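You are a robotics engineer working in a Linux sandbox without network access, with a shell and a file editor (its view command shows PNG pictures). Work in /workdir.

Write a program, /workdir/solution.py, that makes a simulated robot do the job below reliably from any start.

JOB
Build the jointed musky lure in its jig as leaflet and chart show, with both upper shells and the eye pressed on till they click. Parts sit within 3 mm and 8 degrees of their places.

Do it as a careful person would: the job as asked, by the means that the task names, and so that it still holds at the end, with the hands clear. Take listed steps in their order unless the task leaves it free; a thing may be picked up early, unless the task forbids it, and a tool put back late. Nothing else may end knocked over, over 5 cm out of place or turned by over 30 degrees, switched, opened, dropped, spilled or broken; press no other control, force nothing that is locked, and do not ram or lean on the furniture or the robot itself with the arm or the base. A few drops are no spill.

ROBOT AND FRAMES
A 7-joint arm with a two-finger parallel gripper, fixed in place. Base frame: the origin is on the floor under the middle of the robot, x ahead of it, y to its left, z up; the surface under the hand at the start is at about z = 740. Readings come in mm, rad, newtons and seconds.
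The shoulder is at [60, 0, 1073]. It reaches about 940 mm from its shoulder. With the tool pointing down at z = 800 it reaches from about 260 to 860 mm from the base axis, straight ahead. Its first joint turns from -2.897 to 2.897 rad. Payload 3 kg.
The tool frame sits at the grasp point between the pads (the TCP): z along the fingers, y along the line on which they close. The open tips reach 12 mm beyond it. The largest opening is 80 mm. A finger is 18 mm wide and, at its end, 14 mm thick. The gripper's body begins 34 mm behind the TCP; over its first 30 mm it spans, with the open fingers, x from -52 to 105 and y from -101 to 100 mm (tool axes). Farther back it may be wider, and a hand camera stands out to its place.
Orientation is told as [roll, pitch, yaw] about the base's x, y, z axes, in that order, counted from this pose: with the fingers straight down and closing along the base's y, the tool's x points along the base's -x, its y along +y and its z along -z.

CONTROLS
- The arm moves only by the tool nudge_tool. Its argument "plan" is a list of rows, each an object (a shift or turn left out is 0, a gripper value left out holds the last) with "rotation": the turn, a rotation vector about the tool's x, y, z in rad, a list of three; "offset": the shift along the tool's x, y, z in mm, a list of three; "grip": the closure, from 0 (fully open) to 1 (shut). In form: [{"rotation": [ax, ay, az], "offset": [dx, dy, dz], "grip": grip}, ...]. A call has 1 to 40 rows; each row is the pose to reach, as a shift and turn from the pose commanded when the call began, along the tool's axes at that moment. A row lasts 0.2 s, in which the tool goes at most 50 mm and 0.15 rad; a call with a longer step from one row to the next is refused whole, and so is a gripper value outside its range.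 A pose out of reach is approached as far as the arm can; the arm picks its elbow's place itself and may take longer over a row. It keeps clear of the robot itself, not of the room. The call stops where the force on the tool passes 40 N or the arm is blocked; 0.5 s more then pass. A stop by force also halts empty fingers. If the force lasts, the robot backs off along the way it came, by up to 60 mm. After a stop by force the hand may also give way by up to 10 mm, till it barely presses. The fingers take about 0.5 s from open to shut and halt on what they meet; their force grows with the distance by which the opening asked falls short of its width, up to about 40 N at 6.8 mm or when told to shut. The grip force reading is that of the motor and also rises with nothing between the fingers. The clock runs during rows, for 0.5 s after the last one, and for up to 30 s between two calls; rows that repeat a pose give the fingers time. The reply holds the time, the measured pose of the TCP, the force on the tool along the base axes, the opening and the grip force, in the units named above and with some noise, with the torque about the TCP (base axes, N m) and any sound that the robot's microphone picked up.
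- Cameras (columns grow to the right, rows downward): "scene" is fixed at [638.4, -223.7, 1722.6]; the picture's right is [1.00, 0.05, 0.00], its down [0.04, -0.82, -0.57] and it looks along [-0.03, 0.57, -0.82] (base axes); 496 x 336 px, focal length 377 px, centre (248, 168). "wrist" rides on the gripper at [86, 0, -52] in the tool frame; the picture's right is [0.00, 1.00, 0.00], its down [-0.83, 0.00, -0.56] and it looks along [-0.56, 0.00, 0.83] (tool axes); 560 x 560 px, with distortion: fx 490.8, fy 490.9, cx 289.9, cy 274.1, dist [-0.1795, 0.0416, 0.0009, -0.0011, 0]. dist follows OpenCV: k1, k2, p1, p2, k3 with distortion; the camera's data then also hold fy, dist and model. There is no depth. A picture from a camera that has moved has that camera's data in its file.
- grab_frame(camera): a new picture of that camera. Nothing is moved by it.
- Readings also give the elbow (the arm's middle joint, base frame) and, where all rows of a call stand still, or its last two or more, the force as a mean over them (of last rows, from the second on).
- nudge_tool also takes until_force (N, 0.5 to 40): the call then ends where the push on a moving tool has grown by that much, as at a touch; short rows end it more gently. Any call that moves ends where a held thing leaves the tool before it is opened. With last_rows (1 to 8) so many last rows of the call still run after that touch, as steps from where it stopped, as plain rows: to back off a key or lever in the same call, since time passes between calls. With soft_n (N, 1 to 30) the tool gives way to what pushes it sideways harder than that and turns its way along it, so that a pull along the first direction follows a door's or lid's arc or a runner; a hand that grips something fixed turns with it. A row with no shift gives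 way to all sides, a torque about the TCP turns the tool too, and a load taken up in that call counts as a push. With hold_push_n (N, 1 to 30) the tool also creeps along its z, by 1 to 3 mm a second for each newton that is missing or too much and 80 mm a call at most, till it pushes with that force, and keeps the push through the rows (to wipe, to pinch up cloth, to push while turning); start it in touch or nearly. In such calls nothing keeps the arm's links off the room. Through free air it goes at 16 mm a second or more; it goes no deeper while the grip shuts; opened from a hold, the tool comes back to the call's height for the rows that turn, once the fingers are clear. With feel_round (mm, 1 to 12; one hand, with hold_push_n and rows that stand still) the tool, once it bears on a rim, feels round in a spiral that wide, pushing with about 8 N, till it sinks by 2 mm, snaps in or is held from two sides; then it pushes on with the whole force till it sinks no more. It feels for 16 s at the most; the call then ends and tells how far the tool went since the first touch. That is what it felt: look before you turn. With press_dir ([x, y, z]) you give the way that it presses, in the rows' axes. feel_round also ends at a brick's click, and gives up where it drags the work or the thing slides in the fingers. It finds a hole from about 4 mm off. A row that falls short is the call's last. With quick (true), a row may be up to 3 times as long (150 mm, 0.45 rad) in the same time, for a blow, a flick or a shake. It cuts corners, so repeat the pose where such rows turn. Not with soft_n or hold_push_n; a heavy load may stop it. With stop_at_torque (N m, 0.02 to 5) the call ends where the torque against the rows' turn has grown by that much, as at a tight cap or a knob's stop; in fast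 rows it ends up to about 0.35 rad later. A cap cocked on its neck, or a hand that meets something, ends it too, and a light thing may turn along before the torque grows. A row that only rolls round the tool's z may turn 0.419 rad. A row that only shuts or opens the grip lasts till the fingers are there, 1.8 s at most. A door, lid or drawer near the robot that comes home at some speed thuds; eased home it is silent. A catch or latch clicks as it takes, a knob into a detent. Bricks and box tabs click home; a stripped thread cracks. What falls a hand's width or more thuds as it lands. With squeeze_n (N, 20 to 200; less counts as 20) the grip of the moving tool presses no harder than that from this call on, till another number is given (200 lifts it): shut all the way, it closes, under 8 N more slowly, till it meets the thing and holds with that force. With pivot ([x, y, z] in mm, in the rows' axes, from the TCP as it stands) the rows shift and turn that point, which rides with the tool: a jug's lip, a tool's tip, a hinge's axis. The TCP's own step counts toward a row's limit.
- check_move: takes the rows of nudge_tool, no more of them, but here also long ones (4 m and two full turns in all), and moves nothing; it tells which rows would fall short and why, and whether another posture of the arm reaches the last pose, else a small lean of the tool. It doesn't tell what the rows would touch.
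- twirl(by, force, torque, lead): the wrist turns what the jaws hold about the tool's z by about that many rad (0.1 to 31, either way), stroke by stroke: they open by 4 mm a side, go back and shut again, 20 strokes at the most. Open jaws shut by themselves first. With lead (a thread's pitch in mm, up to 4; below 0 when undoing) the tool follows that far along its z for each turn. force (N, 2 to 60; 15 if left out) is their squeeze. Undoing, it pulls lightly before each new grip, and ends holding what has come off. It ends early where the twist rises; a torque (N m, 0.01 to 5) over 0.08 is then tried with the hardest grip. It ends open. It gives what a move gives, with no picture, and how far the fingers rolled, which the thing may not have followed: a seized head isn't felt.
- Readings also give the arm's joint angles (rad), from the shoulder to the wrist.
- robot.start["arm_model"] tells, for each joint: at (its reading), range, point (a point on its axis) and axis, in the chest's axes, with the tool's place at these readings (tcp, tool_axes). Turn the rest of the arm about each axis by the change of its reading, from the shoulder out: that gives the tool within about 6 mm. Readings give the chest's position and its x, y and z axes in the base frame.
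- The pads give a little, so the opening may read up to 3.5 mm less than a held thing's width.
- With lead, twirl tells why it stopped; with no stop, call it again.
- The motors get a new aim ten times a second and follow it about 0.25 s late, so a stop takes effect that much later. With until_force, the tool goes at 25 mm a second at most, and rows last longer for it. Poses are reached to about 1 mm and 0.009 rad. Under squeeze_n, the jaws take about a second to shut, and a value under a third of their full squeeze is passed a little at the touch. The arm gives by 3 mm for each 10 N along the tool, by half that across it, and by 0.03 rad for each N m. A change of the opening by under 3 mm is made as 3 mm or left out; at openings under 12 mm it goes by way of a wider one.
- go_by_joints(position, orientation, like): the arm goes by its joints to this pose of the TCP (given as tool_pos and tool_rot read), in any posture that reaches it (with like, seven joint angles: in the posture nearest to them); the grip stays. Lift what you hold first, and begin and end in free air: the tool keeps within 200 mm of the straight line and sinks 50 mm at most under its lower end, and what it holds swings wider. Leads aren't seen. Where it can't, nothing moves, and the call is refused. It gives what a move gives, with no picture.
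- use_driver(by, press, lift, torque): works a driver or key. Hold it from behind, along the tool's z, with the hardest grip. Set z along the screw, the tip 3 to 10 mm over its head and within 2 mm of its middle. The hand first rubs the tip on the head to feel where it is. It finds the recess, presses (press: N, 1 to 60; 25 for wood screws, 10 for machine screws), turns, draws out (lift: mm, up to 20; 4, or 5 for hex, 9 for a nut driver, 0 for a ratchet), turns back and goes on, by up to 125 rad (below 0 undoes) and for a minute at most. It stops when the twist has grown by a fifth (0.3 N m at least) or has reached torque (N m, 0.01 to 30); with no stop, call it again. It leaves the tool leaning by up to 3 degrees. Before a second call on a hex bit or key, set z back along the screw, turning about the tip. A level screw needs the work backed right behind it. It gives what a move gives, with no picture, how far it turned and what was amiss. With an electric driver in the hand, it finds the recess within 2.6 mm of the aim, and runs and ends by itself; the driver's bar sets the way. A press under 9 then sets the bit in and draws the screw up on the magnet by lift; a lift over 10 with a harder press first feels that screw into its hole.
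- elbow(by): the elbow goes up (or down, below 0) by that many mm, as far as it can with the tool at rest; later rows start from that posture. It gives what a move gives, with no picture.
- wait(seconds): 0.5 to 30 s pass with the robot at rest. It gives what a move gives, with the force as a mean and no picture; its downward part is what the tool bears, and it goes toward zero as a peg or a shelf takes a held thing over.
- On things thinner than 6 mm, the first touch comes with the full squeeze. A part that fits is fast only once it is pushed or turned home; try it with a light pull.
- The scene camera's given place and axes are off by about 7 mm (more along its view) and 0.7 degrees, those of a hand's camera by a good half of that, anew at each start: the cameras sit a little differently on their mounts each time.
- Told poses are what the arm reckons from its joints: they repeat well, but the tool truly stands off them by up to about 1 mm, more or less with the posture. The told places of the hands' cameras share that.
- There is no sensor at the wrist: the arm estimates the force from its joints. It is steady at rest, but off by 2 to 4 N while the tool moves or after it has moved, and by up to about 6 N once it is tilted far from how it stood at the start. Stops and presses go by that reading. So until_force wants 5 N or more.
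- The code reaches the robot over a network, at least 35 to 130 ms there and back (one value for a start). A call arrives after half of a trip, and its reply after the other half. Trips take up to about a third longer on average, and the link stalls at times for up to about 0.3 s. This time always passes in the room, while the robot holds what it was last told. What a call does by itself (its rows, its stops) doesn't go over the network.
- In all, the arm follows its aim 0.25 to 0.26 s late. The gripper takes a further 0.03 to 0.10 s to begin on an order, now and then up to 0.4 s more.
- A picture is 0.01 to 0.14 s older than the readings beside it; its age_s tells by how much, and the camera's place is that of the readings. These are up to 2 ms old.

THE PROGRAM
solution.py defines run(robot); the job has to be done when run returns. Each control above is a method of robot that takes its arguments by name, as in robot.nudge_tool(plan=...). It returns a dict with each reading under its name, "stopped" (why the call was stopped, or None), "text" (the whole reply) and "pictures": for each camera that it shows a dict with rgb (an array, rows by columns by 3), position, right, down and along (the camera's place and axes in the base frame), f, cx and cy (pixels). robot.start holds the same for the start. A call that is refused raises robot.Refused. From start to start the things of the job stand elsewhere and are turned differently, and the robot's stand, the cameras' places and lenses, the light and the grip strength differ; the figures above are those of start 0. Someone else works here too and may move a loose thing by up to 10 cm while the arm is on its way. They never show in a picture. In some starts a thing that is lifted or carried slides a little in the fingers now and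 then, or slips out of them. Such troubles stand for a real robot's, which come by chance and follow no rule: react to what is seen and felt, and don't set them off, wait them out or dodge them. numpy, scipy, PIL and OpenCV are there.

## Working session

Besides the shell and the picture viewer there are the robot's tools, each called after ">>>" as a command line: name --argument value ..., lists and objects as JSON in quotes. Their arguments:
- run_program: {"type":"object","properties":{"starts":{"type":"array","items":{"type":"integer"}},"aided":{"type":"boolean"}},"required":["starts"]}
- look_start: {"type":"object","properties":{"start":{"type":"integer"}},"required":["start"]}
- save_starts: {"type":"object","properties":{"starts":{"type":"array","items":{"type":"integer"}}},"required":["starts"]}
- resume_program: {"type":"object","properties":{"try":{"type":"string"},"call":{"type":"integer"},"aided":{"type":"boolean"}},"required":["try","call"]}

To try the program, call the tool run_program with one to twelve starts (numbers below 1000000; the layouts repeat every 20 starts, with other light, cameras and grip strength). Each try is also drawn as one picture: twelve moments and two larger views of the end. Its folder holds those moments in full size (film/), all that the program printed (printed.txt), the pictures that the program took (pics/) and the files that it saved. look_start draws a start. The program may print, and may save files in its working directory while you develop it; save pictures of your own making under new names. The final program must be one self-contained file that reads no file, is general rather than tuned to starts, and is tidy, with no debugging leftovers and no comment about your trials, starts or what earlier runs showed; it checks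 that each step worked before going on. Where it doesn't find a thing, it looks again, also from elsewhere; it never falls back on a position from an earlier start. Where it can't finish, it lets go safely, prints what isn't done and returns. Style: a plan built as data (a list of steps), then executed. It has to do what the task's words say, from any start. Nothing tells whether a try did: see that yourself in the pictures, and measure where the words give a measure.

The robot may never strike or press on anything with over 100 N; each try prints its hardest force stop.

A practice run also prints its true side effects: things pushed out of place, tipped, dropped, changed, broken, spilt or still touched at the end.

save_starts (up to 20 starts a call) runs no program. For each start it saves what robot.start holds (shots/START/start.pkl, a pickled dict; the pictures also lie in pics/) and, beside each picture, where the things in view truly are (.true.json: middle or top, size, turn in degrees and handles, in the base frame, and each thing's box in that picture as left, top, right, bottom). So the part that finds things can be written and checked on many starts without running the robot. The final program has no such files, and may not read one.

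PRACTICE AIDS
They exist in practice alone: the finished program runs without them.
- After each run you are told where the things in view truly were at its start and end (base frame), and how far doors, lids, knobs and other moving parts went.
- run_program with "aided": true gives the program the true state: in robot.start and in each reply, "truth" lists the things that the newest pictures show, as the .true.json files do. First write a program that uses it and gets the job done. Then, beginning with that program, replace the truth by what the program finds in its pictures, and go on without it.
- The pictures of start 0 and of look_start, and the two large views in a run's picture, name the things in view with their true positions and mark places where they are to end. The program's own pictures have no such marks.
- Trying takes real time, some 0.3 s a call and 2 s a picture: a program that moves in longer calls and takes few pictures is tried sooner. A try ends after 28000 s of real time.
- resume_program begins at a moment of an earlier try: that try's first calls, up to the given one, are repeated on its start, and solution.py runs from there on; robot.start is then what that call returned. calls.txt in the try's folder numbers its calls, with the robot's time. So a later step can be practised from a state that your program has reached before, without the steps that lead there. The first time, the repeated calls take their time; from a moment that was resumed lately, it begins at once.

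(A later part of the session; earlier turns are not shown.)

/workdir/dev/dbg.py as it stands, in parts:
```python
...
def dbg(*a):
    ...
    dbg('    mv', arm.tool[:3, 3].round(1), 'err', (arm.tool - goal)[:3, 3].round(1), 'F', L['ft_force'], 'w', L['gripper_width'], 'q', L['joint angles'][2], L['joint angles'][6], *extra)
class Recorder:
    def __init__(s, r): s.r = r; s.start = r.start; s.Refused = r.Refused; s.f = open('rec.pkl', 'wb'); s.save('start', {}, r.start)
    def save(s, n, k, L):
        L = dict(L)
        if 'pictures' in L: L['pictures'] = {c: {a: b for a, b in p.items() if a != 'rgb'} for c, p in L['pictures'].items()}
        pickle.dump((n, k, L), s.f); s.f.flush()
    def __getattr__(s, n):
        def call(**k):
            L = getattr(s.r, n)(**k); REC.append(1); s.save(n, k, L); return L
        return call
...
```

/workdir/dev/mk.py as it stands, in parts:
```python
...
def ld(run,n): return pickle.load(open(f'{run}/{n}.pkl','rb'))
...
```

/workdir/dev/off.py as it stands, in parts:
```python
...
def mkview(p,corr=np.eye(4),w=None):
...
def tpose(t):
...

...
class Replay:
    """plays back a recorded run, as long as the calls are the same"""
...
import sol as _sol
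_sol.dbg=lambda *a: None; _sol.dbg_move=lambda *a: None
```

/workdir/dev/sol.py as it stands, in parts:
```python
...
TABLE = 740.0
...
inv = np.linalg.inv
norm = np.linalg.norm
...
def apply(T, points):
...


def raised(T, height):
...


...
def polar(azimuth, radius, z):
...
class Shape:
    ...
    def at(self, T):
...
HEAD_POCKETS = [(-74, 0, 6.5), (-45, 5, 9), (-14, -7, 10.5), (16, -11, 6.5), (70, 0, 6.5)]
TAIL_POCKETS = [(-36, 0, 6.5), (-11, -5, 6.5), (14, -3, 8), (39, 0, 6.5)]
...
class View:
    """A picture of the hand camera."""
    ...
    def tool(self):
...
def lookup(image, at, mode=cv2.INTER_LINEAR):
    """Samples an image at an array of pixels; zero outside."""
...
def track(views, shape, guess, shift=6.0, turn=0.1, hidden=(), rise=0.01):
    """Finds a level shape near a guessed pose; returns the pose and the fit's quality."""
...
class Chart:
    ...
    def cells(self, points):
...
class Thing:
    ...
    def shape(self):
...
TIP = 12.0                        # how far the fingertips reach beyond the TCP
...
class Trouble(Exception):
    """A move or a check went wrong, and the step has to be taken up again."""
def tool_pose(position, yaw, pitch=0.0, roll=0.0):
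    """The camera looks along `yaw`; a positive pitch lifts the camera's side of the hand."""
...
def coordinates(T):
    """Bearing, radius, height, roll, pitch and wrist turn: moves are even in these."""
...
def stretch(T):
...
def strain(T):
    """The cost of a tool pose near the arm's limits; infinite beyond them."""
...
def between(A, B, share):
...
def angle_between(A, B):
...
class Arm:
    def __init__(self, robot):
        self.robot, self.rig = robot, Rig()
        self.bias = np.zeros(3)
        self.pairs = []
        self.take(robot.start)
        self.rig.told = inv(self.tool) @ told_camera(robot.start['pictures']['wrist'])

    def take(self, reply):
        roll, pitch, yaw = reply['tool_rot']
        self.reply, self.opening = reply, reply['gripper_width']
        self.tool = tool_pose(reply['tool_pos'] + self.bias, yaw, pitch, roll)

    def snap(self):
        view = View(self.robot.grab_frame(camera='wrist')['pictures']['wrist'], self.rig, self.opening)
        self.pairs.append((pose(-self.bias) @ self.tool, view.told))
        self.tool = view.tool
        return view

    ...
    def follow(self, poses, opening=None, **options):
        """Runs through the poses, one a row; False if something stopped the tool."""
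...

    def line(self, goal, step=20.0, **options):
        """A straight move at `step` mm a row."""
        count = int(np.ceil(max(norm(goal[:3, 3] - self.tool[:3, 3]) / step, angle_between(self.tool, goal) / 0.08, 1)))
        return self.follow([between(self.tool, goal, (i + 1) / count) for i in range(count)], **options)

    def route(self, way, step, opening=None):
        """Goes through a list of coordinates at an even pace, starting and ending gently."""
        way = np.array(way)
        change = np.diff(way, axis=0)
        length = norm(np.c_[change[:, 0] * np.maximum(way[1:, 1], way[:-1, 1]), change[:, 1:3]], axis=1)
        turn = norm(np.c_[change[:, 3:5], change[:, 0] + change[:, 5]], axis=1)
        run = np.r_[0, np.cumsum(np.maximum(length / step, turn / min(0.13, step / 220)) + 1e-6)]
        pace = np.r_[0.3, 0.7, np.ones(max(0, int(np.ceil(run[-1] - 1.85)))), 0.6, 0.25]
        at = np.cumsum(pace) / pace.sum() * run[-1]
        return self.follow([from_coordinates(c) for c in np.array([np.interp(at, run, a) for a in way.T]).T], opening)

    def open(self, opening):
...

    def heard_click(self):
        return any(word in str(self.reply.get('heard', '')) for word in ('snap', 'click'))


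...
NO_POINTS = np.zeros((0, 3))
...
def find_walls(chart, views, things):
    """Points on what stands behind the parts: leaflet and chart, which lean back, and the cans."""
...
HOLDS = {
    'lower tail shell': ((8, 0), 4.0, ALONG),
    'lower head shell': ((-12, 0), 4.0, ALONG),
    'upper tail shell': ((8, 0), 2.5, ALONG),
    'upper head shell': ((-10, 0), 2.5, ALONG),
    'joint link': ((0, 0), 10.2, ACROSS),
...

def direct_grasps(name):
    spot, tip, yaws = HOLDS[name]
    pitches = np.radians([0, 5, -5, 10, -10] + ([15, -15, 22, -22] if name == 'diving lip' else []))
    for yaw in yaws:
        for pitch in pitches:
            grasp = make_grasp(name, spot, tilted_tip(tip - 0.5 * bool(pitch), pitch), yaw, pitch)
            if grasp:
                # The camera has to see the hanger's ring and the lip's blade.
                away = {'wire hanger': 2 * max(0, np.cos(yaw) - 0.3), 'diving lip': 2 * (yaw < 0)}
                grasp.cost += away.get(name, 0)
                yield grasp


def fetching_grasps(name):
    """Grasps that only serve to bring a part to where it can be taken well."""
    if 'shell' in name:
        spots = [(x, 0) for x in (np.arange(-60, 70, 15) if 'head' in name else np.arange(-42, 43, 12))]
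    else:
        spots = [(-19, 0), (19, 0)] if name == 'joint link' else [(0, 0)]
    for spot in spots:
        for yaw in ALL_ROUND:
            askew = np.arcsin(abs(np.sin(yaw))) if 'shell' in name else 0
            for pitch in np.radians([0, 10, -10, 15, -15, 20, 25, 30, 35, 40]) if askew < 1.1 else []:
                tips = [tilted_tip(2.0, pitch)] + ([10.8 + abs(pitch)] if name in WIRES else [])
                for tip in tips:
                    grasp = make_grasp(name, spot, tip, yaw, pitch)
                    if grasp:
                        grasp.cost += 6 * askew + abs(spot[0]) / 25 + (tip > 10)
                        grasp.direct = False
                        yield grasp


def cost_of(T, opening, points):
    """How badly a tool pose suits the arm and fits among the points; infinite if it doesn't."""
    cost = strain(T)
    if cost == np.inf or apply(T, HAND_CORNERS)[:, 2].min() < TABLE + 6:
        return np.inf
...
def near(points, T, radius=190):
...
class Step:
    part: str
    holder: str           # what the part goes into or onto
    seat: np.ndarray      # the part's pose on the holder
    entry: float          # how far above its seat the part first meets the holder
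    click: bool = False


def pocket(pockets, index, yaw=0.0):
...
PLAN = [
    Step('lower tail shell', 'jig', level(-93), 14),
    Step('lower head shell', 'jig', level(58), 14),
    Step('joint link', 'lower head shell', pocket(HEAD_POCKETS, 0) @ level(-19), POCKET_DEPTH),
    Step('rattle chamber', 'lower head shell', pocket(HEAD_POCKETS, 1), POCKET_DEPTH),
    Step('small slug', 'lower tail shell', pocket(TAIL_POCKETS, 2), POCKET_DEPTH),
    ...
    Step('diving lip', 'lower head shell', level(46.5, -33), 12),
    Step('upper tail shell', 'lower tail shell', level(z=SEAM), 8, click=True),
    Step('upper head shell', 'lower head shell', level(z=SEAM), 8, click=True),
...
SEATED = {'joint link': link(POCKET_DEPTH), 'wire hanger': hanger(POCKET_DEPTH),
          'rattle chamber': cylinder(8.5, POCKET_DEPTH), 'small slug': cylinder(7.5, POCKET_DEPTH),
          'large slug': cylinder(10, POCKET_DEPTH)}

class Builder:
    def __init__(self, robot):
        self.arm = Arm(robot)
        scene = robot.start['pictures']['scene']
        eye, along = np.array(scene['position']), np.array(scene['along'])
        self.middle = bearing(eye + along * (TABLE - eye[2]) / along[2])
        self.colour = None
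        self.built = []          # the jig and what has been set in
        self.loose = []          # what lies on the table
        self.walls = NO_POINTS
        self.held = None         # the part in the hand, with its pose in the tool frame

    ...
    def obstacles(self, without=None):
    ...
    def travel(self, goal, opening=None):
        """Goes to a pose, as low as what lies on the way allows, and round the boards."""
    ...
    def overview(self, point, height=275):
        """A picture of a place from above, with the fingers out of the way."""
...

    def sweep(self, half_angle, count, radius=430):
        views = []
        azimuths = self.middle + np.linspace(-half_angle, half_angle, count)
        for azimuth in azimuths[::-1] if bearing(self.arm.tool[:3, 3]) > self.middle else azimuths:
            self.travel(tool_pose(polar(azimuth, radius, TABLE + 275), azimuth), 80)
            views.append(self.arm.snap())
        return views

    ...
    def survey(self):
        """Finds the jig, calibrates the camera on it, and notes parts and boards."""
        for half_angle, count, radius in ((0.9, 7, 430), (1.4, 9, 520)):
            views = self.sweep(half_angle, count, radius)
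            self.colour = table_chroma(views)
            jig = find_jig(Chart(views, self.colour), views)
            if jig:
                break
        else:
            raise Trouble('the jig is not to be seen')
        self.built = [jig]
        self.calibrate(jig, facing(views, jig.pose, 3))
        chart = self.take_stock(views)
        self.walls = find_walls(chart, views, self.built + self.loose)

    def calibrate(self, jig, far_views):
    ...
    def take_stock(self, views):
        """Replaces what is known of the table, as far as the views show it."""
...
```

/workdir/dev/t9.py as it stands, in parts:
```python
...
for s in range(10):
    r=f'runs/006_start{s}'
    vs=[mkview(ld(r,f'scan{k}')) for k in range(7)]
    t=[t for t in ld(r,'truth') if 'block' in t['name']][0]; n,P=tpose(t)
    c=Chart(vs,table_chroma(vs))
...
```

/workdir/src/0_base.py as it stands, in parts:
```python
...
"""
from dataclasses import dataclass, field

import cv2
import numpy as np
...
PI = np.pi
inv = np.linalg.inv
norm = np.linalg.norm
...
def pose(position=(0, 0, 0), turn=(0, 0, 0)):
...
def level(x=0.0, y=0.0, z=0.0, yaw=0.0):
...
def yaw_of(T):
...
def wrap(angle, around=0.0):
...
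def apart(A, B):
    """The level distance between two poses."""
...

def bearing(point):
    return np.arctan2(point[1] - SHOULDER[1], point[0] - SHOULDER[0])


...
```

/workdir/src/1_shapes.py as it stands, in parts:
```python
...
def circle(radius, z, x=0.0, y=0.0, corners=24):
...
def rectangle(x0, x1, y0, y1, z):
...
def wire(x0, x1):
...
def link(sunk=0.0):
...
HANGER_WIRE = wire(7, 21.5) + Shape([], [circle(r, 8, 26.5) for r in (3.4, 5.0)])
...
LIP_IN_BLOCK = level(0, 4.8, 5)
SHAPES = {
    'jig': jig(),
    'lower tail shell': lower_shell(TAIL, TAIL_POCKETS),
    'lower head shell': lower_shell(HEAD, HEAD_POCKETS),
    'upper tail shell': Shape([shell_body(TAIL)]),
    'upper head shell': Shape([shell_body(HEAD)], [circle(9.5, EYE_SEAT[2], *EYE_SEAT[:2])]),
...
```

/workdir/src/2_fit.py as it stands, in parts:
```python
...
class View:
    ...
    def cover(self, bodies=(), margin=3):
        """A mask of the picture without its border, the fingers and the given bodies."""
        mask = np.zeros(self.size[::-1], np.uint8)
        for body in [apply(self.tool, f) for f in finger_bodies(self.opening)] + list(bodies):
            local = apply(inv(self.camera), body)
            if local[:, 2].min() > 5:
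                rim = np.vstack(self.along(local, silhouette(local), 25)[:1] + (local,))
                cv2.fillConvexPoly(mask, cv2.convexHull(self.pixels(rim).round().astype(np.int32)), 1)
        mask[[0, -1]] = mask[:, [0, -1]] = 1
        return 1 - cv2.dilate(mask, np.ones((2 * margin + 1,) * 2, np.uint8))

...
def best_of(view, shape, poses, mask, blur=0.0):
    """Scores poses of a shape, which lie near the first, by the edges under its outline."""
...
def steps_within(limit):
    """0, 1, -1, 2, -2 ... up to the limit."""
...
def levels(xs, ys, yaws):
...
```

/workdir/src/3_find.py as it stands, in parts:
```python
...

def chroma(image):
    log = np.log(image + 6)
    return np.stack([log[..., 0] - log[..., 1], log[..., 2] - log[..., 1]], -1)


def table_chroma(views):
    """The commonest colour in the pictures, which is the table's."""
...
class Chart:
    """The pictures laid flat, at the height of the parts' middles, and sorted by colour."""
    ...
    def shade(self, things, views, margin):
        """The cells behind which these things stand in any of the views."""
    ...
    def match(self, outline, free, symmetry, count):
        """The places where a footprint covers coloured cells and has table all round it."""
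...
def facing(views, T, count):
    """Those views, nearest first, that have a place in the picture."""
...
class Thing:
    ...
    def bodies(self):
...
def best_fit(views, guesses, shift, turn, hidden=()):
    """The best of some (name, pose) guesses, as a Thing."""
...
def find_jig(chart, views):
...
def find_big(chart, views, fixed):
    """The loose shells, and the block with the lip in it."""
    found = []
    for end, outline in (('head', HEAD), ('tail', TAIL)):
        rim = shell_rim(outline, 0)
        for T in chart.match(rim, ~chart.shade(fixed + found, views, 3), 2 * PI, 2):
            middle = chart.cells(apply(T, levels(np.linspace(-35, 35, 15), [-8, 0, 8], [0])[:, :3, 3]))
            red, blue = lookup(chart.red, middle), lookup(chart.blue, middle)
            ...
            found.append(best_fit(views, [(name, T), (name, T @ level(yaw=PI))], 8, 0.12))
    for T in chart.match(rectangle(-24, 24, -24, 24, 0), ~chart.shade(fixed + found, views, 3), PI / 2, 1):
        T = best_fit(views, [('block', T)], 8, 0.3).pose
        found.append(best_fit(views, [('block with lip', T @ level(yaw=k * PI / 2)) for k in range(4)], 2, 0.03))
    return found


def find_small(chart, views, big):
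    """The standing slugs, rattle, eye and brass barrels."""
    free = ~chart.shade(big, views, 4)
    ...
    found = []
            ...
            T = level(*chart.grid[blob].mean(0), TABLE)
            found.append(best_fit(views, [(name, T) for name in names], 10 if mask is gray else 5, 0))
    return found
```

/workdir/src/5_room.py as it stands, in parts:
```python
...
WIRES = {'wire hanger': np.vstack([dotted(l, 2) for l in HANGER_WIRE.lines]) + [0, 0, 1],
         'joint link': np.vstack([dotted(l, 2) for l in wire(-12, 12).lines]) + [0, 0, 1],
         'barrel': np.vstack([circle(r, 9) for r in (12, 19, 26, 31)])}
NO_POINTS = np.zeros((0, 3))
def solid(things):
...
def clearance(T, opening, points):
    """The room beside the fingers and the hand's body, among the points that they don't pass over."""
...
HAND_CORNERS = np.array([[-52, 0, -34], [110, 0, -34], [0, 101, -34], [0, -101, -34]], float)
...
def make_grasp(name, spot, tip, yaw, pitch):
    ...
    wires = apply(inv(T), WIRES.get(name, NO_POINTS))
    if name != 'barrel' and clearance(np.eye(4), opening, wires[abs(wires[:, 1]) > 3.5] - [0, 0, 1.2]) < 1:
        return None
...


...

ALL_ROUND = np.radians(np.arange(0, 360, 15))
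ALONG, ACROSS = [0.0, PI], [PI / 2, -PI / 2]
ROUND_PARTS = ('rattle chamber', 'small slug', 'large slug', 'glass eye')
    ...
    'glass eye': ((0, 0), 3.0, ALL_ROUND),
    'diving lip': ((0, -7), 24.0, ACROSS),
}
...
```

```bash
cd /workdir && sed -i "s/if 'block' in t\['name'\]\]\[0\]; n,P=tpose(t)/if 'lip' in t['name']][0]; n,P=tpose(t); P[2,3]=740/" dev/t9.py && rm -f dev/a.png; python3 dev/t9.py
```

```text
0 [731.0, 365.0, 763.0] -62.0 0.5 -0.18 [([731.0, 365.0, 763.0], -62.0)]
1 [610.0, 526.0, 763.0] -77.0 0.46 -0.19 [([610.0, 526.0, 763.0], -77.0)]
2 [691.0, 512.0, 763.0] -61.0 0.52 -0.2 [([691.0, 512.0, 763.0], -61.0)]
3 [719.0, 433.0, 763.0] -17.0 0.31 -0.04 [([719.0, 433.0, 763.0], -17.0)]
4 [718.0, 456.0, 763.0] -33.0 0.49 -0.21 [([718.0, 456.0, 763.0], -33.0)]
5 [624.0, 468.0, 763.0] -43.0 0.5 -0.2 [([624.0, 468.0, 763.0], -43.0)]
6 [659.0, 466.0, 763.0] -75.0 0.5 -0.21 [([659.0, 466.0, 763.0], -75.0)]
7 [589.0, 572.0, 763.0] -61.0 0.3 -0.09 [([589.0, 572.0, 763.0], -61.0)]
8 [712.0, 376.0, 763.0] -47.0 0.52 -0.21 [([712.0, 376.0, 763.0], -47.0)]
9 [644.0, 422.0, 763.0] -13.0 0.52 -0.23 [([644.0, 422.0, 763.0], -13.0)]
```

View /workdir/dev/a.png

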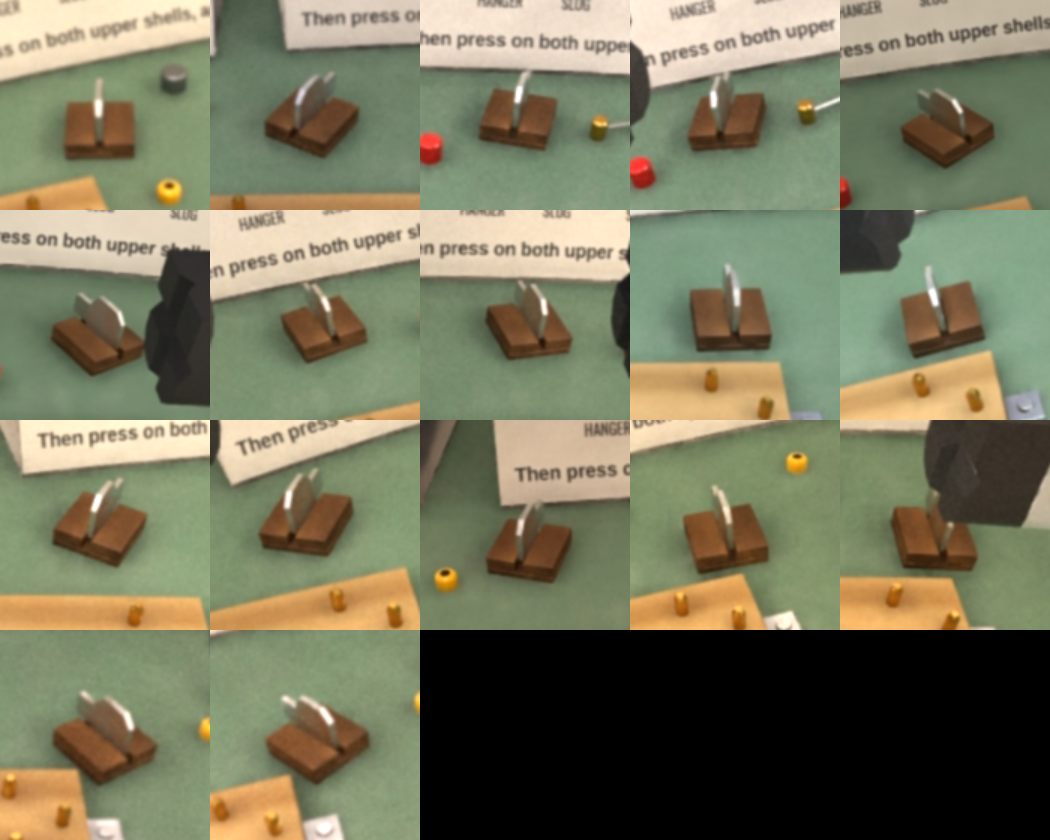

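```bash
cd /workdir && python3 - <<'EOF'
p='src/3_find.py'; s=open(p).read()
old=s[s.index("    for T in chart.match(rectangle(-24, 24, -24, 24, 0)"):s.index("def find_small")]
new='''    blocks = []
    for T in chart.match(rectangle(-24, 24, -24, 24, 0), ~chart.shade(fixed + found, views, 3), PI / 2, 3):
        T = best_fit(views, [('block', T)], 8, 0.3).pose
        guesses = [('block with lip', T @ level(yaw=k * PI / 2) @ LIP_IN_BLOCK) for k in range(4)]
        blocks.append(best_fit(views, guesses, 2, 0.03))
    return [t for t in found + sorted(blocks, key=lambda t: -t.quality)[:1] if t.quality > FAINT]


'''
s=s.replace(old,new)
s=s.replace('''            found.append(best_fit(views, [(name, T) for name in names], 10 if mask is gray else 5, 0))
    return found
''','''            found.append(best_fit(views, [(name, T) for name in names], 10 if mask is gray else 5, 0, hidden))
    wired = find_wires(views, [t for t in found if t.name == 'barrel' and t.quality > FAINT])
    taken = cKDTree(solid(wired + big)[:, :2])
    return wired + [t for t in found if t.name != 'barrel' and t.quality > FAINT and taken.query(t.pose[:2, 3])[0] > 7]


def find_wires(views, barrels):
    """Tells the barrels apart by their wires: the link joins two, and a hanger ends in a ring."""
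    def score(shape, poses):
        return np.max([best_of(v, shape, poses, v.cover()) for v in facing(views, poses[0], 2) or views], 0)

    links = []
    for a, b in combinations(barrels, 2):
        if abs(apart(a.pose, b.pose) - 38) < 3:
            T = joining(a.pose, b.pose)
            links.append((score(wire(-11, 11), T @ levels([0], [0, -0.7, 0.7], [0])).max(), T, a, b))
    found = []
    for merit, T, a, b in sorted(links, key=lambda link: -link[0])[:1]:
        if merit > 0.5:
            found.append(best_fit(views, [('joint link', T)], 1, 0.03))
            barrels = [t for t in barrels if t not in (a, b)]
    for barrel in barrels:
        fans = [barrel.pose @ levels([0], [0], yaw + np.radians(2.5) * steps_within(3)) for yaw in ALL_ROUND]
        T = np.vstack(fans)[np.argmax(np.concatenate([score(HANGER_WIRE, fan) for fan in fans]))]
        found.append(best_fit(views, [('wire hanger', T)], 1, 0.03))
    return found
''')
s=s.replace("def chroma(image):","FAINT = 0.35          # a fit of less quality than this shows nothing\n\n\ndef chroma(image):")
open(p,'w').write(s)
p='src/0_base.py'; s=open(p).read()
s=s.replace("from dataclasses import dataclass, field\n","from dataclasses import dataclass, field\nfrom itertools import combinations\n")
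s=s.replace("def bearing(point):",'''def joining(A, B):
    """The level pose midway between two, with its x pointing from the first to the second."""
    return level(*(A + B)[:3, 3] / 2, np.arctan2(*(B - A)[1::-1, 3]))


def bearing(point):''')
s=s.replace("inv = np.linalg.inv","ALL_ROUND = np.radians(np.arange(0, 360, 15))\ninv = np.linalg.inv")
open(p,'w').write(s)
p='src/5_room.py'; s=open(p).read()
s=s.replace("ALL_ROUND = np.radians(np.arange(0, 360, 15))\n","")
s=s.replace("""wire(-12, 12).lines]) + [0, 0, 1],
         'barrel': np.vstack([circle(r, 9) for r in (12, 19, 26, 31)])}""","wire(-12, 12).lines]) + [0, 0, 1]}")
s=s.replace("if name != 'barrel' and clearance","if clearance")
open(p,'w').write(s)
p='src/2_fit.py'; s=open(p).read()
s=s.replace('''        """A mask of the picture without its border, the fingers and the given bodies."""
''','''        """A mask of the picture without its border, the fingers and the given bodies."""
''')
open(p,'w').write(s)
EOF
cat > dev/t5.py <<'EOF'
from off import *
def check(things,truth,lim=8):
    T=[]
    for t in truth:
        n,P=tpose(t)
        if n=='diving lip': T.append(('block with lip',P))
        elif n in SHAPES and n!='block': T.append((n,P))
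    used=set(); out=[]
    for th in things:
        k=min(range(len(T)),key=lambda k:apart(T[k][1],th.pose)); d=apart(T[k][1],th.pose); dy=np.degrees(wrap(yaw_of(th.pose)-yaw_of(T[k][1]))) if th.name not in ROUND_PARTS else 0
        if th.name=='joint link': dy=(dy+90)%180-90
        bad=d>lim or T[k][0]!=th.name or abs(dy)>5
        if d<lim: used.add(k)
        out.append(f"{th.name.replace(' shell','')[:7]} {th.quality:.2f}"+(f' !!({T[k][0]},d{d:.0f},{dy:.0f},{th.pose[:2,3].round()})' if bad else ''))
    print('; '.join(out)); print('MISSING',[(T[k][0],T[k][1][:2,3]) for k in range(len(T)) if k not in used]) if len(used)<len(T) else 0
if __name__=='__main__':
  for s in map(int,sys.argv[1:]):
    t0=time.time()
    if s<10:
        r=f'runs/006_start{s}'
        vs=[mkview(ld(r,f'scan{k}')) for k in range(7)]
        c=Chart(vs,table_chroma(vs)); j=find_jig(c,vs); big=find_big(c,vs,[j]); things=big+find_small(c,vs,[j]+big); truth=ld(r,'truth')
    else:
        r=Replay(f'runs/010_start{s%100}'); b=Builder(r); b.survey(); things=b.loose
        truth=list({(t['name'],tuple(np.round(t['centre'],-1))):t for n,k,L in r.rec for t in L.get('truth') or []}.values())
    print(f'--- {s} {time.time()-t0:.1f}s'); check(things,truth,25 if s<10 else 5)
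EOF
python3 dev/t5.py 0 1 2 3 4 5 6 7 8 9 103 112 116 117
```

```text
--- 0 3.4s
lower h 0.35; upper h 0.43; upper t 0.38; lower t 0.55; block w 0.63 !!(block with lip,d24,-179,[709. 356.]); joint l 0.36; wire ha 0.38; wire ha 0.47; wire ha 0.64 !!(wire hanger,d15,-7,[421. 716.]); glass e 0.50; rattle  0.39; small s 0.39; large s 0.74
MISSING [('wire hanger', array([438.3 , 308.21]))]
--- 1 3.7s
lower h 0.62; upper h 0.55; lower t 0.82; upper t 0.87; block w 0.59; joint l 0.66; wire ha 0.60; wire ha 0.61; wire ha 0.58; wire ha 0.65 !!(wire hanger,d7,-7,[299. 781.]); glass e 0.55; rattle  0.64; large s 0.58; small s 0.64
--- 2 3.4s
lower h 0.41; upper h 0.44; upper t 0.54; lower t 0.57; block w 0.59 !!(block with lip,d14,180,[678. 506.]); joint l 0.61; wire ha 0.53; wire ha 0.58 !!(wire hanger,d5,-9,[222. 700.]); wire ha 0.50 !!(wire hanger,d4,-12,[394. 721.]); glass e 0.65; rattle  0.86; large s 0.52; small s 0.43; small s 0.35 !!(lower tail shell,d403,0,[  46. 1068.])
MISSING [('wire hanger', array([326.21, 395.5 ]))]
--- 3 3.7s
lower h 0.44; lower t 0.45; upper t 0.41; block w 0.42; wire ha 0.45; wire ha 0.54; wire ha 0.54 !!(wire hanger,d21,7,[350. 791.]); wire ha 0.54 !!(joint link,d4,-2,[300. 790.]); glass e 0.52; rattle  0.51; glass e 0.53 !!(wire hanger,d10,0,[319. 622.]); small s 0.38; small s 0.38 !!(large slug,d4,0,[421. 285.])
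MISSING [('upper head shell', array([829., 259.]))]
--- 4 3.7s
lower h 0.72; upper h 0.56; upper t 0.49; lower t 0.91; block w 0.59; joint l 0.63; wire ha 0.58; wire ha 0.59; wire ha 0.58 !!(wire hanger,d7,-17,[297. 775.]); wire ha 0.68; glass e 0.67; rattle  0.85; small s 0.59; large s 0.69
--- 5 3.6s
lower h 0.61; upper h 0.82; lower t 0.73; upper t 0.92; block w 0.77; joint l 0.77; wire ha 0.77; wire ha 0.78; wire ha 0.77 !!(wire hanger,d13,8,[ 81. 809.]); wire ha 0.78 !!(wire hanger,d13,5,[115. 832.]); rattle  0.83; glass e 0.68; large s 0.71; small s 0.72
--- 6 3.5s
upper h 0.37; upper t 0.56; block w 0.47; wire ha 0.50; wire ha 0.45 !!(joint link,d11,-175,[523. 608.]); wire ha 0.86 !!(wire hanger,d10,-5,[397. 676.]); wire ha 0.50 !!(wire hanger,d10,-7,[296. 687.]); glass e 0.64; rattle  0.88; glass e 0.56 !!(joint link,d31,0,[542. 646.]); glass e 0.35 !!(wire hanger,d12,0,[334. 810.]); large s 0.50; small s 0.54
MISSING [('lower head shell', array([218., 437.])), ('lower tail shell', array([226., 645.]))]
--- 7 3.5s
lower h 0.48; upper h 0.65; lower t 0.51; upper t 0.52; block w 0.59; joint l 0.60; wire ha 0.66; wire ha 0.68; wire ha 0.72 !!(wire hanger,d17,-8,[217. 762.]); wire ha 0.71 !!(wire hanger,d19,5,[350. 780.]); rattle  0.72; glass e 0.77; small s 0.70; large s 0.59
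--- 8 3.4s
upper h 0.79; lower h 0.90; upper t 0.89; lower t 0.89; block w 0.60; joint l 0.64; wire ha 0.45; wire ha 0.42 !!(wire hanger,d6,6,[184. 479.]); wire ha 0.54; wire ha 0.56; rattle  0.60; glass e 0.65; small s 0.53; large s 0.67
--- 9 3.6s
upper h 0.68; lower h 0.74; lower t 0.61; upper t 0.76; block w 0.63; joint l 0.57; wire ha 0.64; wire ha 0.71; wire ha 0.53; wire ha 0.46 !!(wire hanger,d6,98,[205. 799.]); glass e 0.84; rattle  0.67; small s 0.82; large s 0.70
--- 103 6.4s
lower h 0.85; upper h 0.76; lower t 0.85; upper t 0.89; block w 0.68; joint l 0.70; wire ha 0.71; wire ha 0.74; wire ha 0.79; wire ha 0.63; glass e 0.95; rattle  0.87; small s 0.76; large s 0.67
--- 112 6.0s
lower h 0.82; upper h 0.88; upper t 0.95; lower t 0.90; block w 0.80; joint l 0.80; wire ha 0.72; wire ha 0.71; wire ha 0.78; wire ha 0.81; glass e 0.90; rattle  0.84; small s 0.86; large s 0.77
--- 116 5.8s
lower h 0.86; upper h 0.85; lower t 0.78; upper t 0.73; block w 0.78; joint l 0.75; wire ha 0.68; wire ha 0.65; wire ha 0.71 !!(wire hanger,d3,5,[647. 579.]); wire ha 0.74; glass e 0.90; rattle  0.83; small s 0.83; large s 0.83
--- 117 5.9s
lower h 0.92; upper h 0.93; lower t 0.89; upper t 0.85; block w 0.71; joint l 0.60; wire ha 0.66; wire ha 0.83; wire ha 0.77 !!(wire hanger,d1,-6,[393. 700.]); wire ha 0.79 !!(wire hanger,d1,-9,[276. 778.]); glass e 0.77; rattle  0.86; small s 0.73; large s 0.65
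```

```bash
cd /workdir && python3 - <<'EOF'
p='src/4_arm.py'; s=open(p).read()
s=s.replace('''        self.pairs = []
''','''        self.pairs = []
        self.clicks = 0
''')
s=s.replace('''        self.tool = tool_pose(reply['tool_pos'] + self.bias, yaw, pitch, roll)
''','''        self.tool = tool_pose(reply['tool_pos'] + self.bias, yaw, pitch, roll)
        self.clicks += any(word in str(reply.get('heard', '')) for word in ('snap', 'click'))
''')
s=s.replace('''        view = View(self.robot.grab_frame(camera='wrist')['pictures']['wrist'], self.rig, self.opening)
''','''        view = View(self.robot.grab_frame(camera='wrist')['pictures']['wrist'], self.rig, self.opening)
        dbg('    snap', (view.tool - self.tool)[:3, 3].round(1))  #dbg
''')
old=s[s.index("    def line(self"):s.index("    def route(self")]
s=s.replace(old,'''    def line(self, *goals, step=15.0, **options):
        """Straight moves from goal to goal, at `step` mm a row."""
        poses = []
        for A, B in zip((self.tool,) + goals, goals):
            count = int(np.ceil(max(norm((B - A)[:3, 3]) / step, angle_between(A, B) / 0.08, 1)))
            poses += [between(A, B, (i + 1) / count) for i in range(count)]
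        return self.follow(poses, **options)

''')
s=s.replace("0.6, 0.25]","0.6, 0.25, 0, 0]")
s=s[:s.index("    def heard_click")].rstrip()+"\n\n\n"
open(p,'w').write(s)

p='src/5_room.py'; s=open(p).read()
s=s.replace("[15, -15, 22, -22] if","[15, -15, 22, -22, 30] if")
s=s.replace('''def direct_grasps(name):
    spot, tip, yaws = HOLDS[name]
''','''@cache
def direct_grasps(name):
    spot, tip, yaws = HOLDS[name]
    grasps = []
''')
s=s.replace('''                grasp.cost += away.get(name, 0)
                yield grasp


def fetching_grasps(name):
    """Grasps that only serve to bring a part to where it can be taken well."""
''','''                grasp.cost += away.get(name, 0)
                grasps += [grasp, narrowed(grasp)]
    return grasps


@cache
def fetching_grasps(name):
    """Grasps that only serve to bring a part to where it can be taken well."""
    grasps = []
''')
s=s.replace('''                        grasp.direct = False
                        yield grasp
''','''                        grasp.direct = False
                        grasps += [grasp, narrowed(grasp)]
    return grasps if name != 'diving lip' else []


def narrowed(grasp):
    return replace(grasp, opening=grasp.width + 7, cost=grasp.cost + 1.5)
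''')
open(p,'w').write(s)
p='src/0_base.py'; s=open(p).read()
s=s.replace("from dataclasses import dataclass, field\n","from dataclasses import dataclass, field, replace\nfrom functools import cache\n")
open(p,'w').write(s)

p='src/6_job.py'; s=open(p).read()
s=s.replace('''    click: bool = False
''','''    click: bool = False
    covers: bool = False  # whether the part hides its holder from the camera
''')
s=s.replace("level(-93), 14)","level(-93), 14, covers=True)").replace("level(58), 14)","level(58), 14, covers=True)").replace("8, click=True)","8, click=True, covers=True)")
s=s.replace("        self.colour = None\n","        self.colour = self.chart = None\n")
s=s.replace('''        chart = self.take_stock(views)
        self.walls = find_walls(chart, views, self.built + self.loose)
''','''        self.chart = self.take_stock(views)
        self.walls = find_walls(self.chart, views, self.built + self.loose)
''')
s=s.replace('''    def sweep(self, half''','''    def side_view(self, T):
        """A picture of the lip's face."""
        options = [(tool_pose(T[:3, 3] + [0, 0, 95] - back * polar_direction(T), yaw_of(T) + turn + half), back / 20 + abs(turn))
                   for back in (0, 30, 60, 90) for turn in (0, 0.5, -0.5) for half in (0, PI)]
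        self.travel(min(options, key=lambda o: o[1] + cost_of(o[0], 80, near(self.walls, o[0])))[0], 80)
        return self.arm.snap()

    def sweep(self, half''')
s=s.replace("T[:3, 3] + [0, 0, 95] - back * polar_direction(T)","polar(azimuth, radius - back, T[2, 3] + 95)").replace('''        """A picture of the lip's face."""
''','''        """A picture of the lip's face."""
        azimuth, radius = coordinates(T)[:2]
''')
s=s.rstrip()+'''

    def candidates(self, part):
        name = LOOSE_AS.get(part, part)
        found = sorted((t for t in self.loose if t.name == name), key=lambda t: -t.quality)
        return found[:4 if part == 'wire hanger' else 1]

    def search(self, part, point=None):
        """Looks for a part: where it was last, then over the whole table, from more and more places."""
        known = len(self.candidates(part))
        if point is not None:
            self.take_stock([self.overview(point)])
        for half_angle, count, radius in ((0.9, 7, 430), (1.1, 9, 600), (1.4, 8, 340)):
            if len(self.candidates(part)) > known:
                return
            self.take_stock(self.sweep(half_angle, count, radius))
        if not self.candidates(part):
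            raise Trouble(f'the {part} is not to be seen')

    # ---- taking a part

    def holder(self, name):
        return next(t for t in self.built if t.name == name)

    def place_of(self, step):
        if step.part == 'joint link':
            return joining(self.holder('lower tail shell').pose @ pocket(TAIL_POCKETS, 3),
                           self.holder('lower head shell').pose @ pocket(HEAD_POCKETS, 0))
        return self.holder(step.holder).pose @ step.seat

    def placing(self, step, tool, width):
        """The cost and the part's turn for setting it in with the tool standing so on it."""
        place = self.place_of(step)
        points = NO_POINTS if step.click else near(solid(self.built), place, 70)
        turns = ALL_ROUND if step.part in ROUND_PARTS else [0, PI] if step.part == 'joint link' else [0]
        return min((cost_of(place @ level(yaw=turn) @ tool, width + RELEASE, points), turn) for turn in turns)

    def choose(self, step, things):
        """The best of the things to take, and the best grasp on it."""
        for grasps in (direct_grasps, fetching_grasps):
            options = []
            for thing in things:
                points = near(self.obstacles(without=thing), thing.pose, 260)
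                options += [(g.cost + cost_of(thing.pose @ g.tool, g.opening, points), thing, g) for g in grasps(step.part)]
            options = sorted((o for o in options if o[0] < np.inf), key=lambda o: o[0])
            best = (np.inf,)
            for cost, thing, grasp in options:
                if cost >= best[0] or (step.part in ROUND_PARTS and best[0] < np.inf):
                    break
                cost += self.placing(step, grasp.tool, grasp.width)[0] if grasp.direct else 0
                best = min(best, (cost, thing, grasp), key=lambda o: o[0])
            if best[0] < np.inf:
                dbg('choose', best[1].name, best[1].pose[:2, 3], 'cost', best[0], 'direct', best[2].direct, 'open', best[2].opening, np.degrees(coordinates(best[1].pose @ best[2].tool)[3:]))  #dbg
                return best[1:]
        raise Trouble(f'there is no room to take the {step.part}')

    def hiding(self, thing):
        """The bodies that may stand in front of a thing, or right behind it."""
        return [b for t in self.built[1:] + self.loose if t is not thing and apart(t.pose, thing.pose) < 150 for b in t.bodies()]

    def approach(self, step):
        """Ends above a part that two looks in a row have shown at the same place."""
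        thing = None
        for _ in range(8):
            if not self.candidates(step.part):
                self.search(step.part)
            last, (thing, grasp) = thing, self.choose(step, [thing] if thing else self.candidates(step.part))
            if step.part == 'diving lip' and not last:
                views = [self.side_view(thing.pose)]
                flipped = thing.pose @ inv(LIP_IN_BLOCK) @ level(yaw=PI) @ LIP_IN_BLOCK
                seen = best_fit(views, [(thing.name, thing.pose), (thing.name, flipped)], 5, 0.1)
            else:
                self.travel(thing.pose @ grasp.tool @ pose((0, 0, -LOOK)), max(grasp.opening, 36))
                turn = 0 if step.part in ROUND_PARTS else 0.06 if 'shell' in step.part else 0.2
                seen = best_fit([self.arm.snap()], [(thing.name, thing.pose)], 6, turn, self.hiding(thing))
            dbg('look', thing.name, seen.quality, 'moved', (seen.pose - thing.pose)[:2, 3], np.degrees(wrap(yaw_of(seen.pose) - yaw_of(thing.pose))), dbg_truth(step.part, seen.pose))  #dbg
            if seen.quality < CLEAR:
                self.loose.remove(thing)
                self.search(step.part, thing.pose[:3, 3])
                thing = None
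                continue
            steady = apart(seen.pose, thing.pose) < 3.5 and angle_between(seen.pose, thing.pose) < 0.2
            thing.pose = seen.pose
            if steady and (last or step.part != 'diving lip'):
                return thing, grasp
        raise Trouble(f'the {step.part} does not lie still')

    def grip(self, step, thing, grasp):
        """Takes the part, sees how it sits in the fingers, and lifts it."""
        arm, goal = self.arm, thing.pose @ grasp.tool
        arm.line(goal @ pose((0, 0, -32)), opening=grasp.opening)
        arm.line(goal @ pose((0, 0, -20)), goal, step=5, until_force=10)
        self.place = thing.pose[:3, 3]
        if norm((arm.tool - goal)[:3, 3]) > 3:
            raise Trouble('the fingers met something')
        arm.open(0)
        guess = arm.tool @ inv(grasp.tool)
        askew = 0 if grasp.direct or 'shell' not in step.part else abs(guess[:3, 0] @ arm.tool[:3, 1])
        turn = 0 if step.part in ROUND_PARTS else 0.06 + 1.2 * askew
        seen = best_fit([arm.snap()], [(step.part, level(*guess[:2, 3], thing.pose[2, 3], yaw_of(guess)))], 2 + 25 * askew, turn)
        dbg('shut', arm.opening, grasp.width, seen.quality, (inv(arm.tool) @ (seen.pose - guess))[:3, 3], np.degrees(wrap(yaw_of(seen.pose) - yaw_of(guess))), dbg_truth(step.part, seen.pose))  #dbg
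        if not max(1.5, grasp.width * (1 - askew) - 3.7) < arm.opening < grasp.width + 1.5 or seen.quality < FAINT:
            arm.open(grasp.opening)
            raise Trouble(f'the {step.part} is not in the fingers')
        if step.part == 'diving lip':
            self.loose.append(Thing('block', thing.pose @ inv(LIP_IN_BLOCK)))
        self.loose.remove(thing)
        self.held, self.width = Thing(step.part, inv(arm.tool) @ seen.pose, seen.quality), arm.opening
        if not arm.line(raised(arm.tool, 20), step=7):
            raise Trouble('the lift was stopped')

    def free_spot(self):
        """A pose on the bare table for the held part, with room to take it again."""
        points, own = self.obstacles(), solid([Thing(self.held.name, np.eye(4))])[::4]
        tree, now = cKDTree(points[:, :2]), self.arm.tool @ self.held.pose
        bare = cv2.distanceTransform(cv2.medianBlur(self.chart.table.astype(np.uint8), 15), cv2.DIST_L2, 3) * self.chart.cell

        def cost(spot):
            flat = apply(spot, own)
            room = min(tree.query(flat[:, :2])[0].min(), lookup(bare, self.chart.cells(flat)).min() + 5)
            if room < 12:
                return np.inf
            return (cost_of(spot @ inv(self.held.pose), self.width + RELEASE, near(points, spot))
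                    + max(0, 40 - room) / 5 + apart(spot, now) / 80 + angle_between(spot, now) / 3)

        return min((level(*polar(self.middle + turn, radius, TABLE), yaw_of(now) + yaw) for radius in range(420, 730, 30)
                    for turn in np.linspace(-0.8, 0.8, 25) for yaw in ALL_ROUND[::4]), key=cost)

    def set_down(self):
        spot = self.free_spot()
        goal = spot @ inv(self.held.pose)
        self.travel(raised(goal, 20))
        self.arm.line(raised(goal, -3), step=3, until_force=7)
        self.loose.append(Thing(self.held.name, spot))
        self.release()

    def release(self):
        self.held = None
        self.arm.open(self.width + RELEASE + 2)
        self.arm.line(self.arm.tool @ pose((0, 0, -LOOK)), step=12)

    # ---- setting a part in

    def set_in(self, step):
        """Brings the held part to its place, lowers it till it sits, and lets go."""
        arm, held = self.arm, self.held
        turn = level(yaw=self.placing(step, inv(held.pose), self.width)[1])
        self.travel(raised(self.place_of(step) @ turn @ inv(held.pose), step.entry + 20))
        self.aim(step, arm.snap())
        goal = self.place_of(step) @ turn @ inv(held.pose)
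        above = raised(goal, step.entry + 4)
        arm.line(above, step=5, until_force=9)
        goal = level(*(above - arm.tool)[:2, 3]) @ goal
        arm.line(raised(goal, step.entry + 3), raised(goal, -4), step=2, until_force=9)
        proud = (arm.tool - goal)[2, 3]
        dbg('proud', proud)  #dbg
        if proud > 3:
            arm.follow([arm.tool] * 2, hold_push_n=10, feel_round=4, press_dir=(-arm.tool[2, :3]).tolist())
            proud = (arm.tool - goal)[2, 3]
            dbg('proud after feeling', proud)  #dbg
        if proud > 3:
            raise Trouble(f'the {step.part} does not go in')
        if step.part == 'glass eye':
            self.push(raised(goal, -14))
        self.built.append(Thing(step.part, self.place_of(step) @ turn))
        self.release()

    def aim(self, step, view):
        """Renews the poses of the held part and of its holder from a picture of both."""
        held = self.held
        guess = view.tool @ held.pose
        T, quality = track([view], held.shape, guess, 3, 0 if step.part in ROUND_PARTS else 0.05)
        dbg('in hand', quality, held.quality, (inv(view.tool) @ (T - guess))[:3, 3], np.degrees(wrap(yaw_of(T) - yaw_of(guess))), dbg_truth(step.part, T))  #dbg
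        if quality < 0.5 * held.quality or apart(T, guess) > 1.5:
            raise Trouble(f'the {step.part} has slid in the fingers')
        if not step.covers:
            for name in {step.holder, 'lower tail shell' if step.part == 'joint link' else step.holder}:
                self.refit(self.holder(name), view, [apply(T, b) for b in held.shape.bodies])

    def refit(self, shell, view, hidden=()):
        above = [b for t in self.built if t is not shell and t.pose[2, 3] >= shell.pose[2, 3] - 1 and t.name != 'jig'
                 for b in (SEATED[t.name].at(t.pose).bodies if t.name in SEATED else t.bodies())]
        T, quality = track([view], shell.shape, shell.pose, 2, 0.015, above + list(hidden))
        dbg('refit', shell.name, quality, (T - shell.pose)[:2, 3], np.degrees(wrap(yaw_of(T) - yaw_of(shell.pose))), dbg_truth(shell.name, T))  #dbg
        if quality > CLEAR:
            shell.pose = T

    def check(self, step):
        """Sees from above that the last part sits in its place."""
        thing, view = self.built[-1], self.arm.snap()
        turn = 0 if step.part in ROUND_PARTS else 0.03 if step.covers else 0.15
        T, quality = track([view], SEATED.get(step.part, thing.shape), thing.pose, 3, turn)
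        dbg('check', step.part, quality, (T - thing.pose)[:2, 3], np.degrees(wrap(yaw_of(T) - yaw_of(thing.pose))), dbg_truth(step.part, T))  #dbg
        if quality < FAINT or apart(T, thing.pose) > 3:
            self.built.pop()
            raise Trouble(f'the {step.part} does not sit in its place')
        thing.pose = T

    def push(self, goal):
        """Presses toward a pose, harder the second time, till there is a click."""
        for force in (25, 38):
            if self.arm.clicks == self.clicks:
                self.arm.line(goal, step=1.5, until_force=force)

    def press_home(self, step):
        thing = self.built[-1]
        height = thing.shape.bodies[0][:, 2].max()
        for x in (0, 25, -25) if step.covers else (0, 0):
            if self.arm.clicks == self.clicks:
                top = tool_pose(apply(thing.pose, [x, 0, height + TIP]), yaw_of(self.arm.tool) + PI)
                self.arm.line(raised(top, 25), opening=0)
                self.arm.line(raised(top, 4), step=5, until_force=10)
                self.push(raised(top, -16))
                self.arm.line(raised(top, 25))
        if self.arm.clicks == self.clicks:
            raise Unfinished(f'the {step.part} does not click')

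    # ---- the steps

    def carry_out(self, step):
        for _ in range(8):
            try:
                self.place, self.clicks = None, self.arm.clicks
                thing, grasp = self.approach(step)
                self.grip(step, thing, grasp)
                if not grasp.direct:
                    self.set_down()
                    continue
                self.set_in(step)
                self.check(step)
                if step.click:
                    self.press_home(step)
                return
            except Trouble as trouble:
                print(f'Trying again: {trouble}.')
                dbg('TROUBLE', trouble)  #dbg
                self.recover()
        raise Unfinished(f'the {step.part} could not be set in')

    def recover(self):
        """Frees the hand, and looks at what lies where the trouble was."""
        arm = self.arm
        point = arm.tool[:3, 3]
        if self.held and arm.opening < 0.5 * self.width:
            self.held = None
        arm.line(raised(arm.tool, 25), step=8)
        if self.held:
            self.set_down()
        else:
            self.take_stock([self.overview(point)])

    def withdraw(self):
        if self.held:
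            self.set_down()
        self.overview(self.built[0].pose[:3, 3] if self.built else self.arm.tool[:3, 3])


def run(robot):
    builder, todo = Builder(robot), list(PLAN)
    try:
        builder.survey()
        while todo:
            dbg('=====', todo[0].part)  #dbg
            builder.carry_out(todo[0])
            todo.pop(0)
    except (Trouble, Unfinished, robot.Refused) as reason:
        print(f"Stopped: {reason}. Not done: {', '.join(step.part for step in todo)}.")
    try:
        builder.withdraw()
    except (Trouble, robot.Refused) as reason:
        print(f'The hand could not be withdrawn: {reason}.')
    if not todo:
        print('The lure is built.')
'''
s=s.replace('''

class Builder:''','''
LOOSE_AS = {'diving lip': 'block with lip'}
LOOK = 55.0           # how far the hand stands back from a grasp for a close look
RELEASE = 7.0         # by how much the fingers open to let go
CLEAR = 0.42          # the least quality of a fit in a close look


class Unfinished(Exception):
    """The job can't go on."""


class Builder:''')
open(p,'w').write(s)

p='dev/dbg.py'; s=open(p).read()
s=s.replace("class Recorder:",'''TRUTH = [None]
def dbg_truth(name, T):
    name = {'small slug': 'small ballast slug', 'large slug': 'large ballast slug'}.get(name, name)
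    c = [t for t in TRUTH[0] or [] if t['name'] == name]
    if not c: return ''
    p = apply(T, [12.3 if name == 'wire hanger' else 0, 0, 0])
    t = min(c, key=lambda t: norm(p[:2] - t['centre'][:2]))
    return f"| true {(p - t['centre'])[:2].round(1)} dz {p[2] - t['foot_top_z'][0]:.1f} dyaw {np.degrees(wrap(yaw_of(T) - np.radians(t['yaw']))):.0f} tilt {t['tilt']}"
class Recorder:''')
s=s.replace("        L = dict(L)\n","        L = dict(L); TRUTH[0] = L.get('truth') or (None if L.get('pictures') else TRUTH[0])\n")
open(p,'w').write(s)
EOF
sed -i 's/_sol.dbg_move=lambda \*a: None/_sol.dbg_move=lambda *a: None; _sol.dbg_truth=lambda *a: ""/' dev/off.py
cat > dev/t10.py <<'EOF'
from off import *
import sol
sol.dbg=lambda *a: print(*[round(x,2) if isinstance(x,float) else x for x in a]) if a[0]=='choose' else None
for s in sys.argv[1:]:
    r=Replay(f'runs/010_start{s}'); b=Builder(r); b.survey()
    for st in PLAN:
        t0=time.time()
        try:
            th,g=b.choose(st,b.candidates(st.part))
            if not g.direct:
                b.loose.remove(th); b.held=Thing(st.part,inv(g.tool)); b.width=g.width; b.arm.tool=th.pose@g.tool
                th.pose=b.free_spot(); b.loose.append(th); b.held=None; th,g=b.choose(st,[th])
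            b.loose.remove(th)
        except Trouble as e: print('!!',e)
        b.built.append(Thing(st.part,b.place_of(st))); 
        if time.time()-t0>1: print('    cpu',round(time.time()-t0,1))
EOF
python3 dev/t10.py 16 17
```

```text
choose lower tail shell [245.54 747.2 ] cost 0.39 direct True open 60.4 [  0.     0.   -22.28]
choose lower head shell [244.1  474.75] cost 0.38 direct True open 75.98 [ 0.    0.   91.02]
choose joint link [588.17 476.74] cost 2.76 direct True open 72.0 [ 0.  10.  11.6]
choose rattle chamber [726.47 222.42] cost 0.1 direct True open 32.89 [ 0.    0.   41.54]
!! there is no room to take the small slug
choose large slug [640.05 497.98] cost 0.02 direct True open 35.95 [ 0.    0.   34.35]
choose wire hanger [550.96 543.71] cost 0.39 direct True open 27.8 [  0.     0.   121.81]
choose wire hanger [499.15 569.6 ] cost 0.81 direct True open 27.8 [ 0.    0.   94.63]
choose wire hanger [647.19 579.07] cost 1.74 direct False open 28.0 [ -0.   -15.    -7.54]
choose wire hanger [443.44 609.41] cost 0.12 direct True open 27.8 [ 0.    0.   39.27]
choose wire hanger [433.26 749.08] cost 3.98 direct False open 27.8 [  0.    25.   139.86]
choose wire hanger [359.02 654.97] cost 0.58 direct True open 27.8 [  0.     0.   -26.86]
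choose block with lip [683.77 429.25] cost 0.25 direct True open 20.0 [ 0.    0.   -7.38]
choose upper tail shell [829.01 183.38] cost 1.55 direct True open 60.4 [-0.   -5.   -1.31]
choose upper head shell [629.93 131.43] cost 0.4 direct True open 75.98 [  0.     0.   -14.16]
choose glass eye [753.83 -13.74] cost 0.04 direct True open 30.84 [ 0.    0.   46.13]
choose lower tail shell [453.4  614.07] cost 0.2 direct True open 60.4 [ 0.    0.   49.42]
choose lower head shell [313.97 570.02] cost 0.3 direct True open 75.98 [ 0.    0.   68.23]
choose joint link [311.26 339.54] cost 2.96 direct True open 72.0 [  0.    10.   128.51]
choose rattle chamber [605.49 527.24] cost 0.12 direct True open 33.0 [ 0.    0.   45.97]
choose small slug [522.45 276.76] cost 0.13 direct True open 30.84 [ 0.   0.  44.1]
choose large slug [420.23 316.1 ] cost 0.03 direct True open 36.0 [ 0.    0.   48.73]
choose wire hanger [393.34 700.44] cost 0.35 direct True open 27.8 [  0.     0.   -29.12]
choose wire hanger [199.18 479.83] cost 0.45 direct True open 27.8 [  0.     0.   122.87]
choose wire hanger [528.73 652.85] cost 1.92 direct True open 27.8 [ 0.   -5.    4.34]
choose wire hanger [275.86 778.  ] cost 2.06 direct True open 27.8 [  0.     5.   155.32]
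choose block with lip [749.39 359.21] cost 0.1 direct True open 20.0 [ 0.    0.   36.97]
choose upper tail shell [937.24 123.68] cost 12.36 direct False open 80.0 [  0.    35.   167.56]
choose upper tail shell [772.08 106.48] cost 0.56 direct True open 60.4 [  0.     0.   -71.74]
choose upper head shell [754.38 -30.65] cost 0.51 direct True open 75.98 [  0.     0.   -45.54]
choose glass eye [463.67 231.84] cost 0.03 direct True open 30.84 [ 0.    0.   45.13]
```

```bash
cd /workdir && sed -i 's/wires\[abs(wires\[:, 1\]) > 3.5\]/wires[abs(wires[:, 1]) > width \/ 2 - 2.5]/' src/5_room.py && cat > dev/t11.py <<'EOF'
from off import *
r=Replay(f'runs/010_start16'); b=Builder(r); b.survey()
th=b.candidates('small slug')[0]; print(th.pose[:3,3],coordinates(th.pose)[:2])
pts=near(b.obstacles(without=th),th.pose,260)
res=[]
for g in fetching_grasps('small slug')[::2]:
    T=th.pose@g.tool; res.append((stretch(T),np.degrees(coordinates(T)[4]),np.degrees(coordinates(T)[5]),strain(T),clearance(T,g.opening,pts),apply(T,HAND_CORNERS)[:,2].min()))
for x in sorted(res)[:14]: print(np.array(x))
im=np.clip(b.chart.image*1.2,0,255).astype(np.uint8)
for p in b.walls[b.walls[:,2]<760]: cv2.circle(im,tuple(b.chart.cells(p).astype(int).tolist()),1,(255,0,0),-1)
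cv2.circle(im,tuple(b.chart.cells(th.pose[:3,3]).astype(int).tolist()),12,(0,255,255),1)
cv2.imwrite('dev/a.png',im[::-1,:,::-1])
EOF
rm -f dev/a.png; python3 dev/t11.py
```

```text
[932.28 152.22 740.  ] [  0.17 885.46]
[710.5   40.   185.15   1.96 -17.18 749.6 ]
[711.11  40.   170.01   1.71 -17.79 749.6 ]
[714.06  40.   200.28    inf -17.77 749.6 ]
[715.66  35.   185.15    inf -10.68 755.02]
[716.39  35.   170.02    inf -10.6  755.02]
[716.43  40.   154.89    inf -17.62 749.6 ]
[719.7   35.   200.26    inf -10.69 755.02]
[722.19  35.   154.91    inf -10.73 755.02]
[723.02  30.   185.14    inf  -1.04 760.34]
[723.78  30.   170.03    inf  -1.36 760.34]
[723.92  40.   215.39    inf -17.51 749.6 ]
[727.13  30.   200.24    inf  -2.2  760.34]
[728.81  40.   139.78    inf -17.64 749.6 ]
[729.57  30.   154.93    inf  -2.19 760.34]
```

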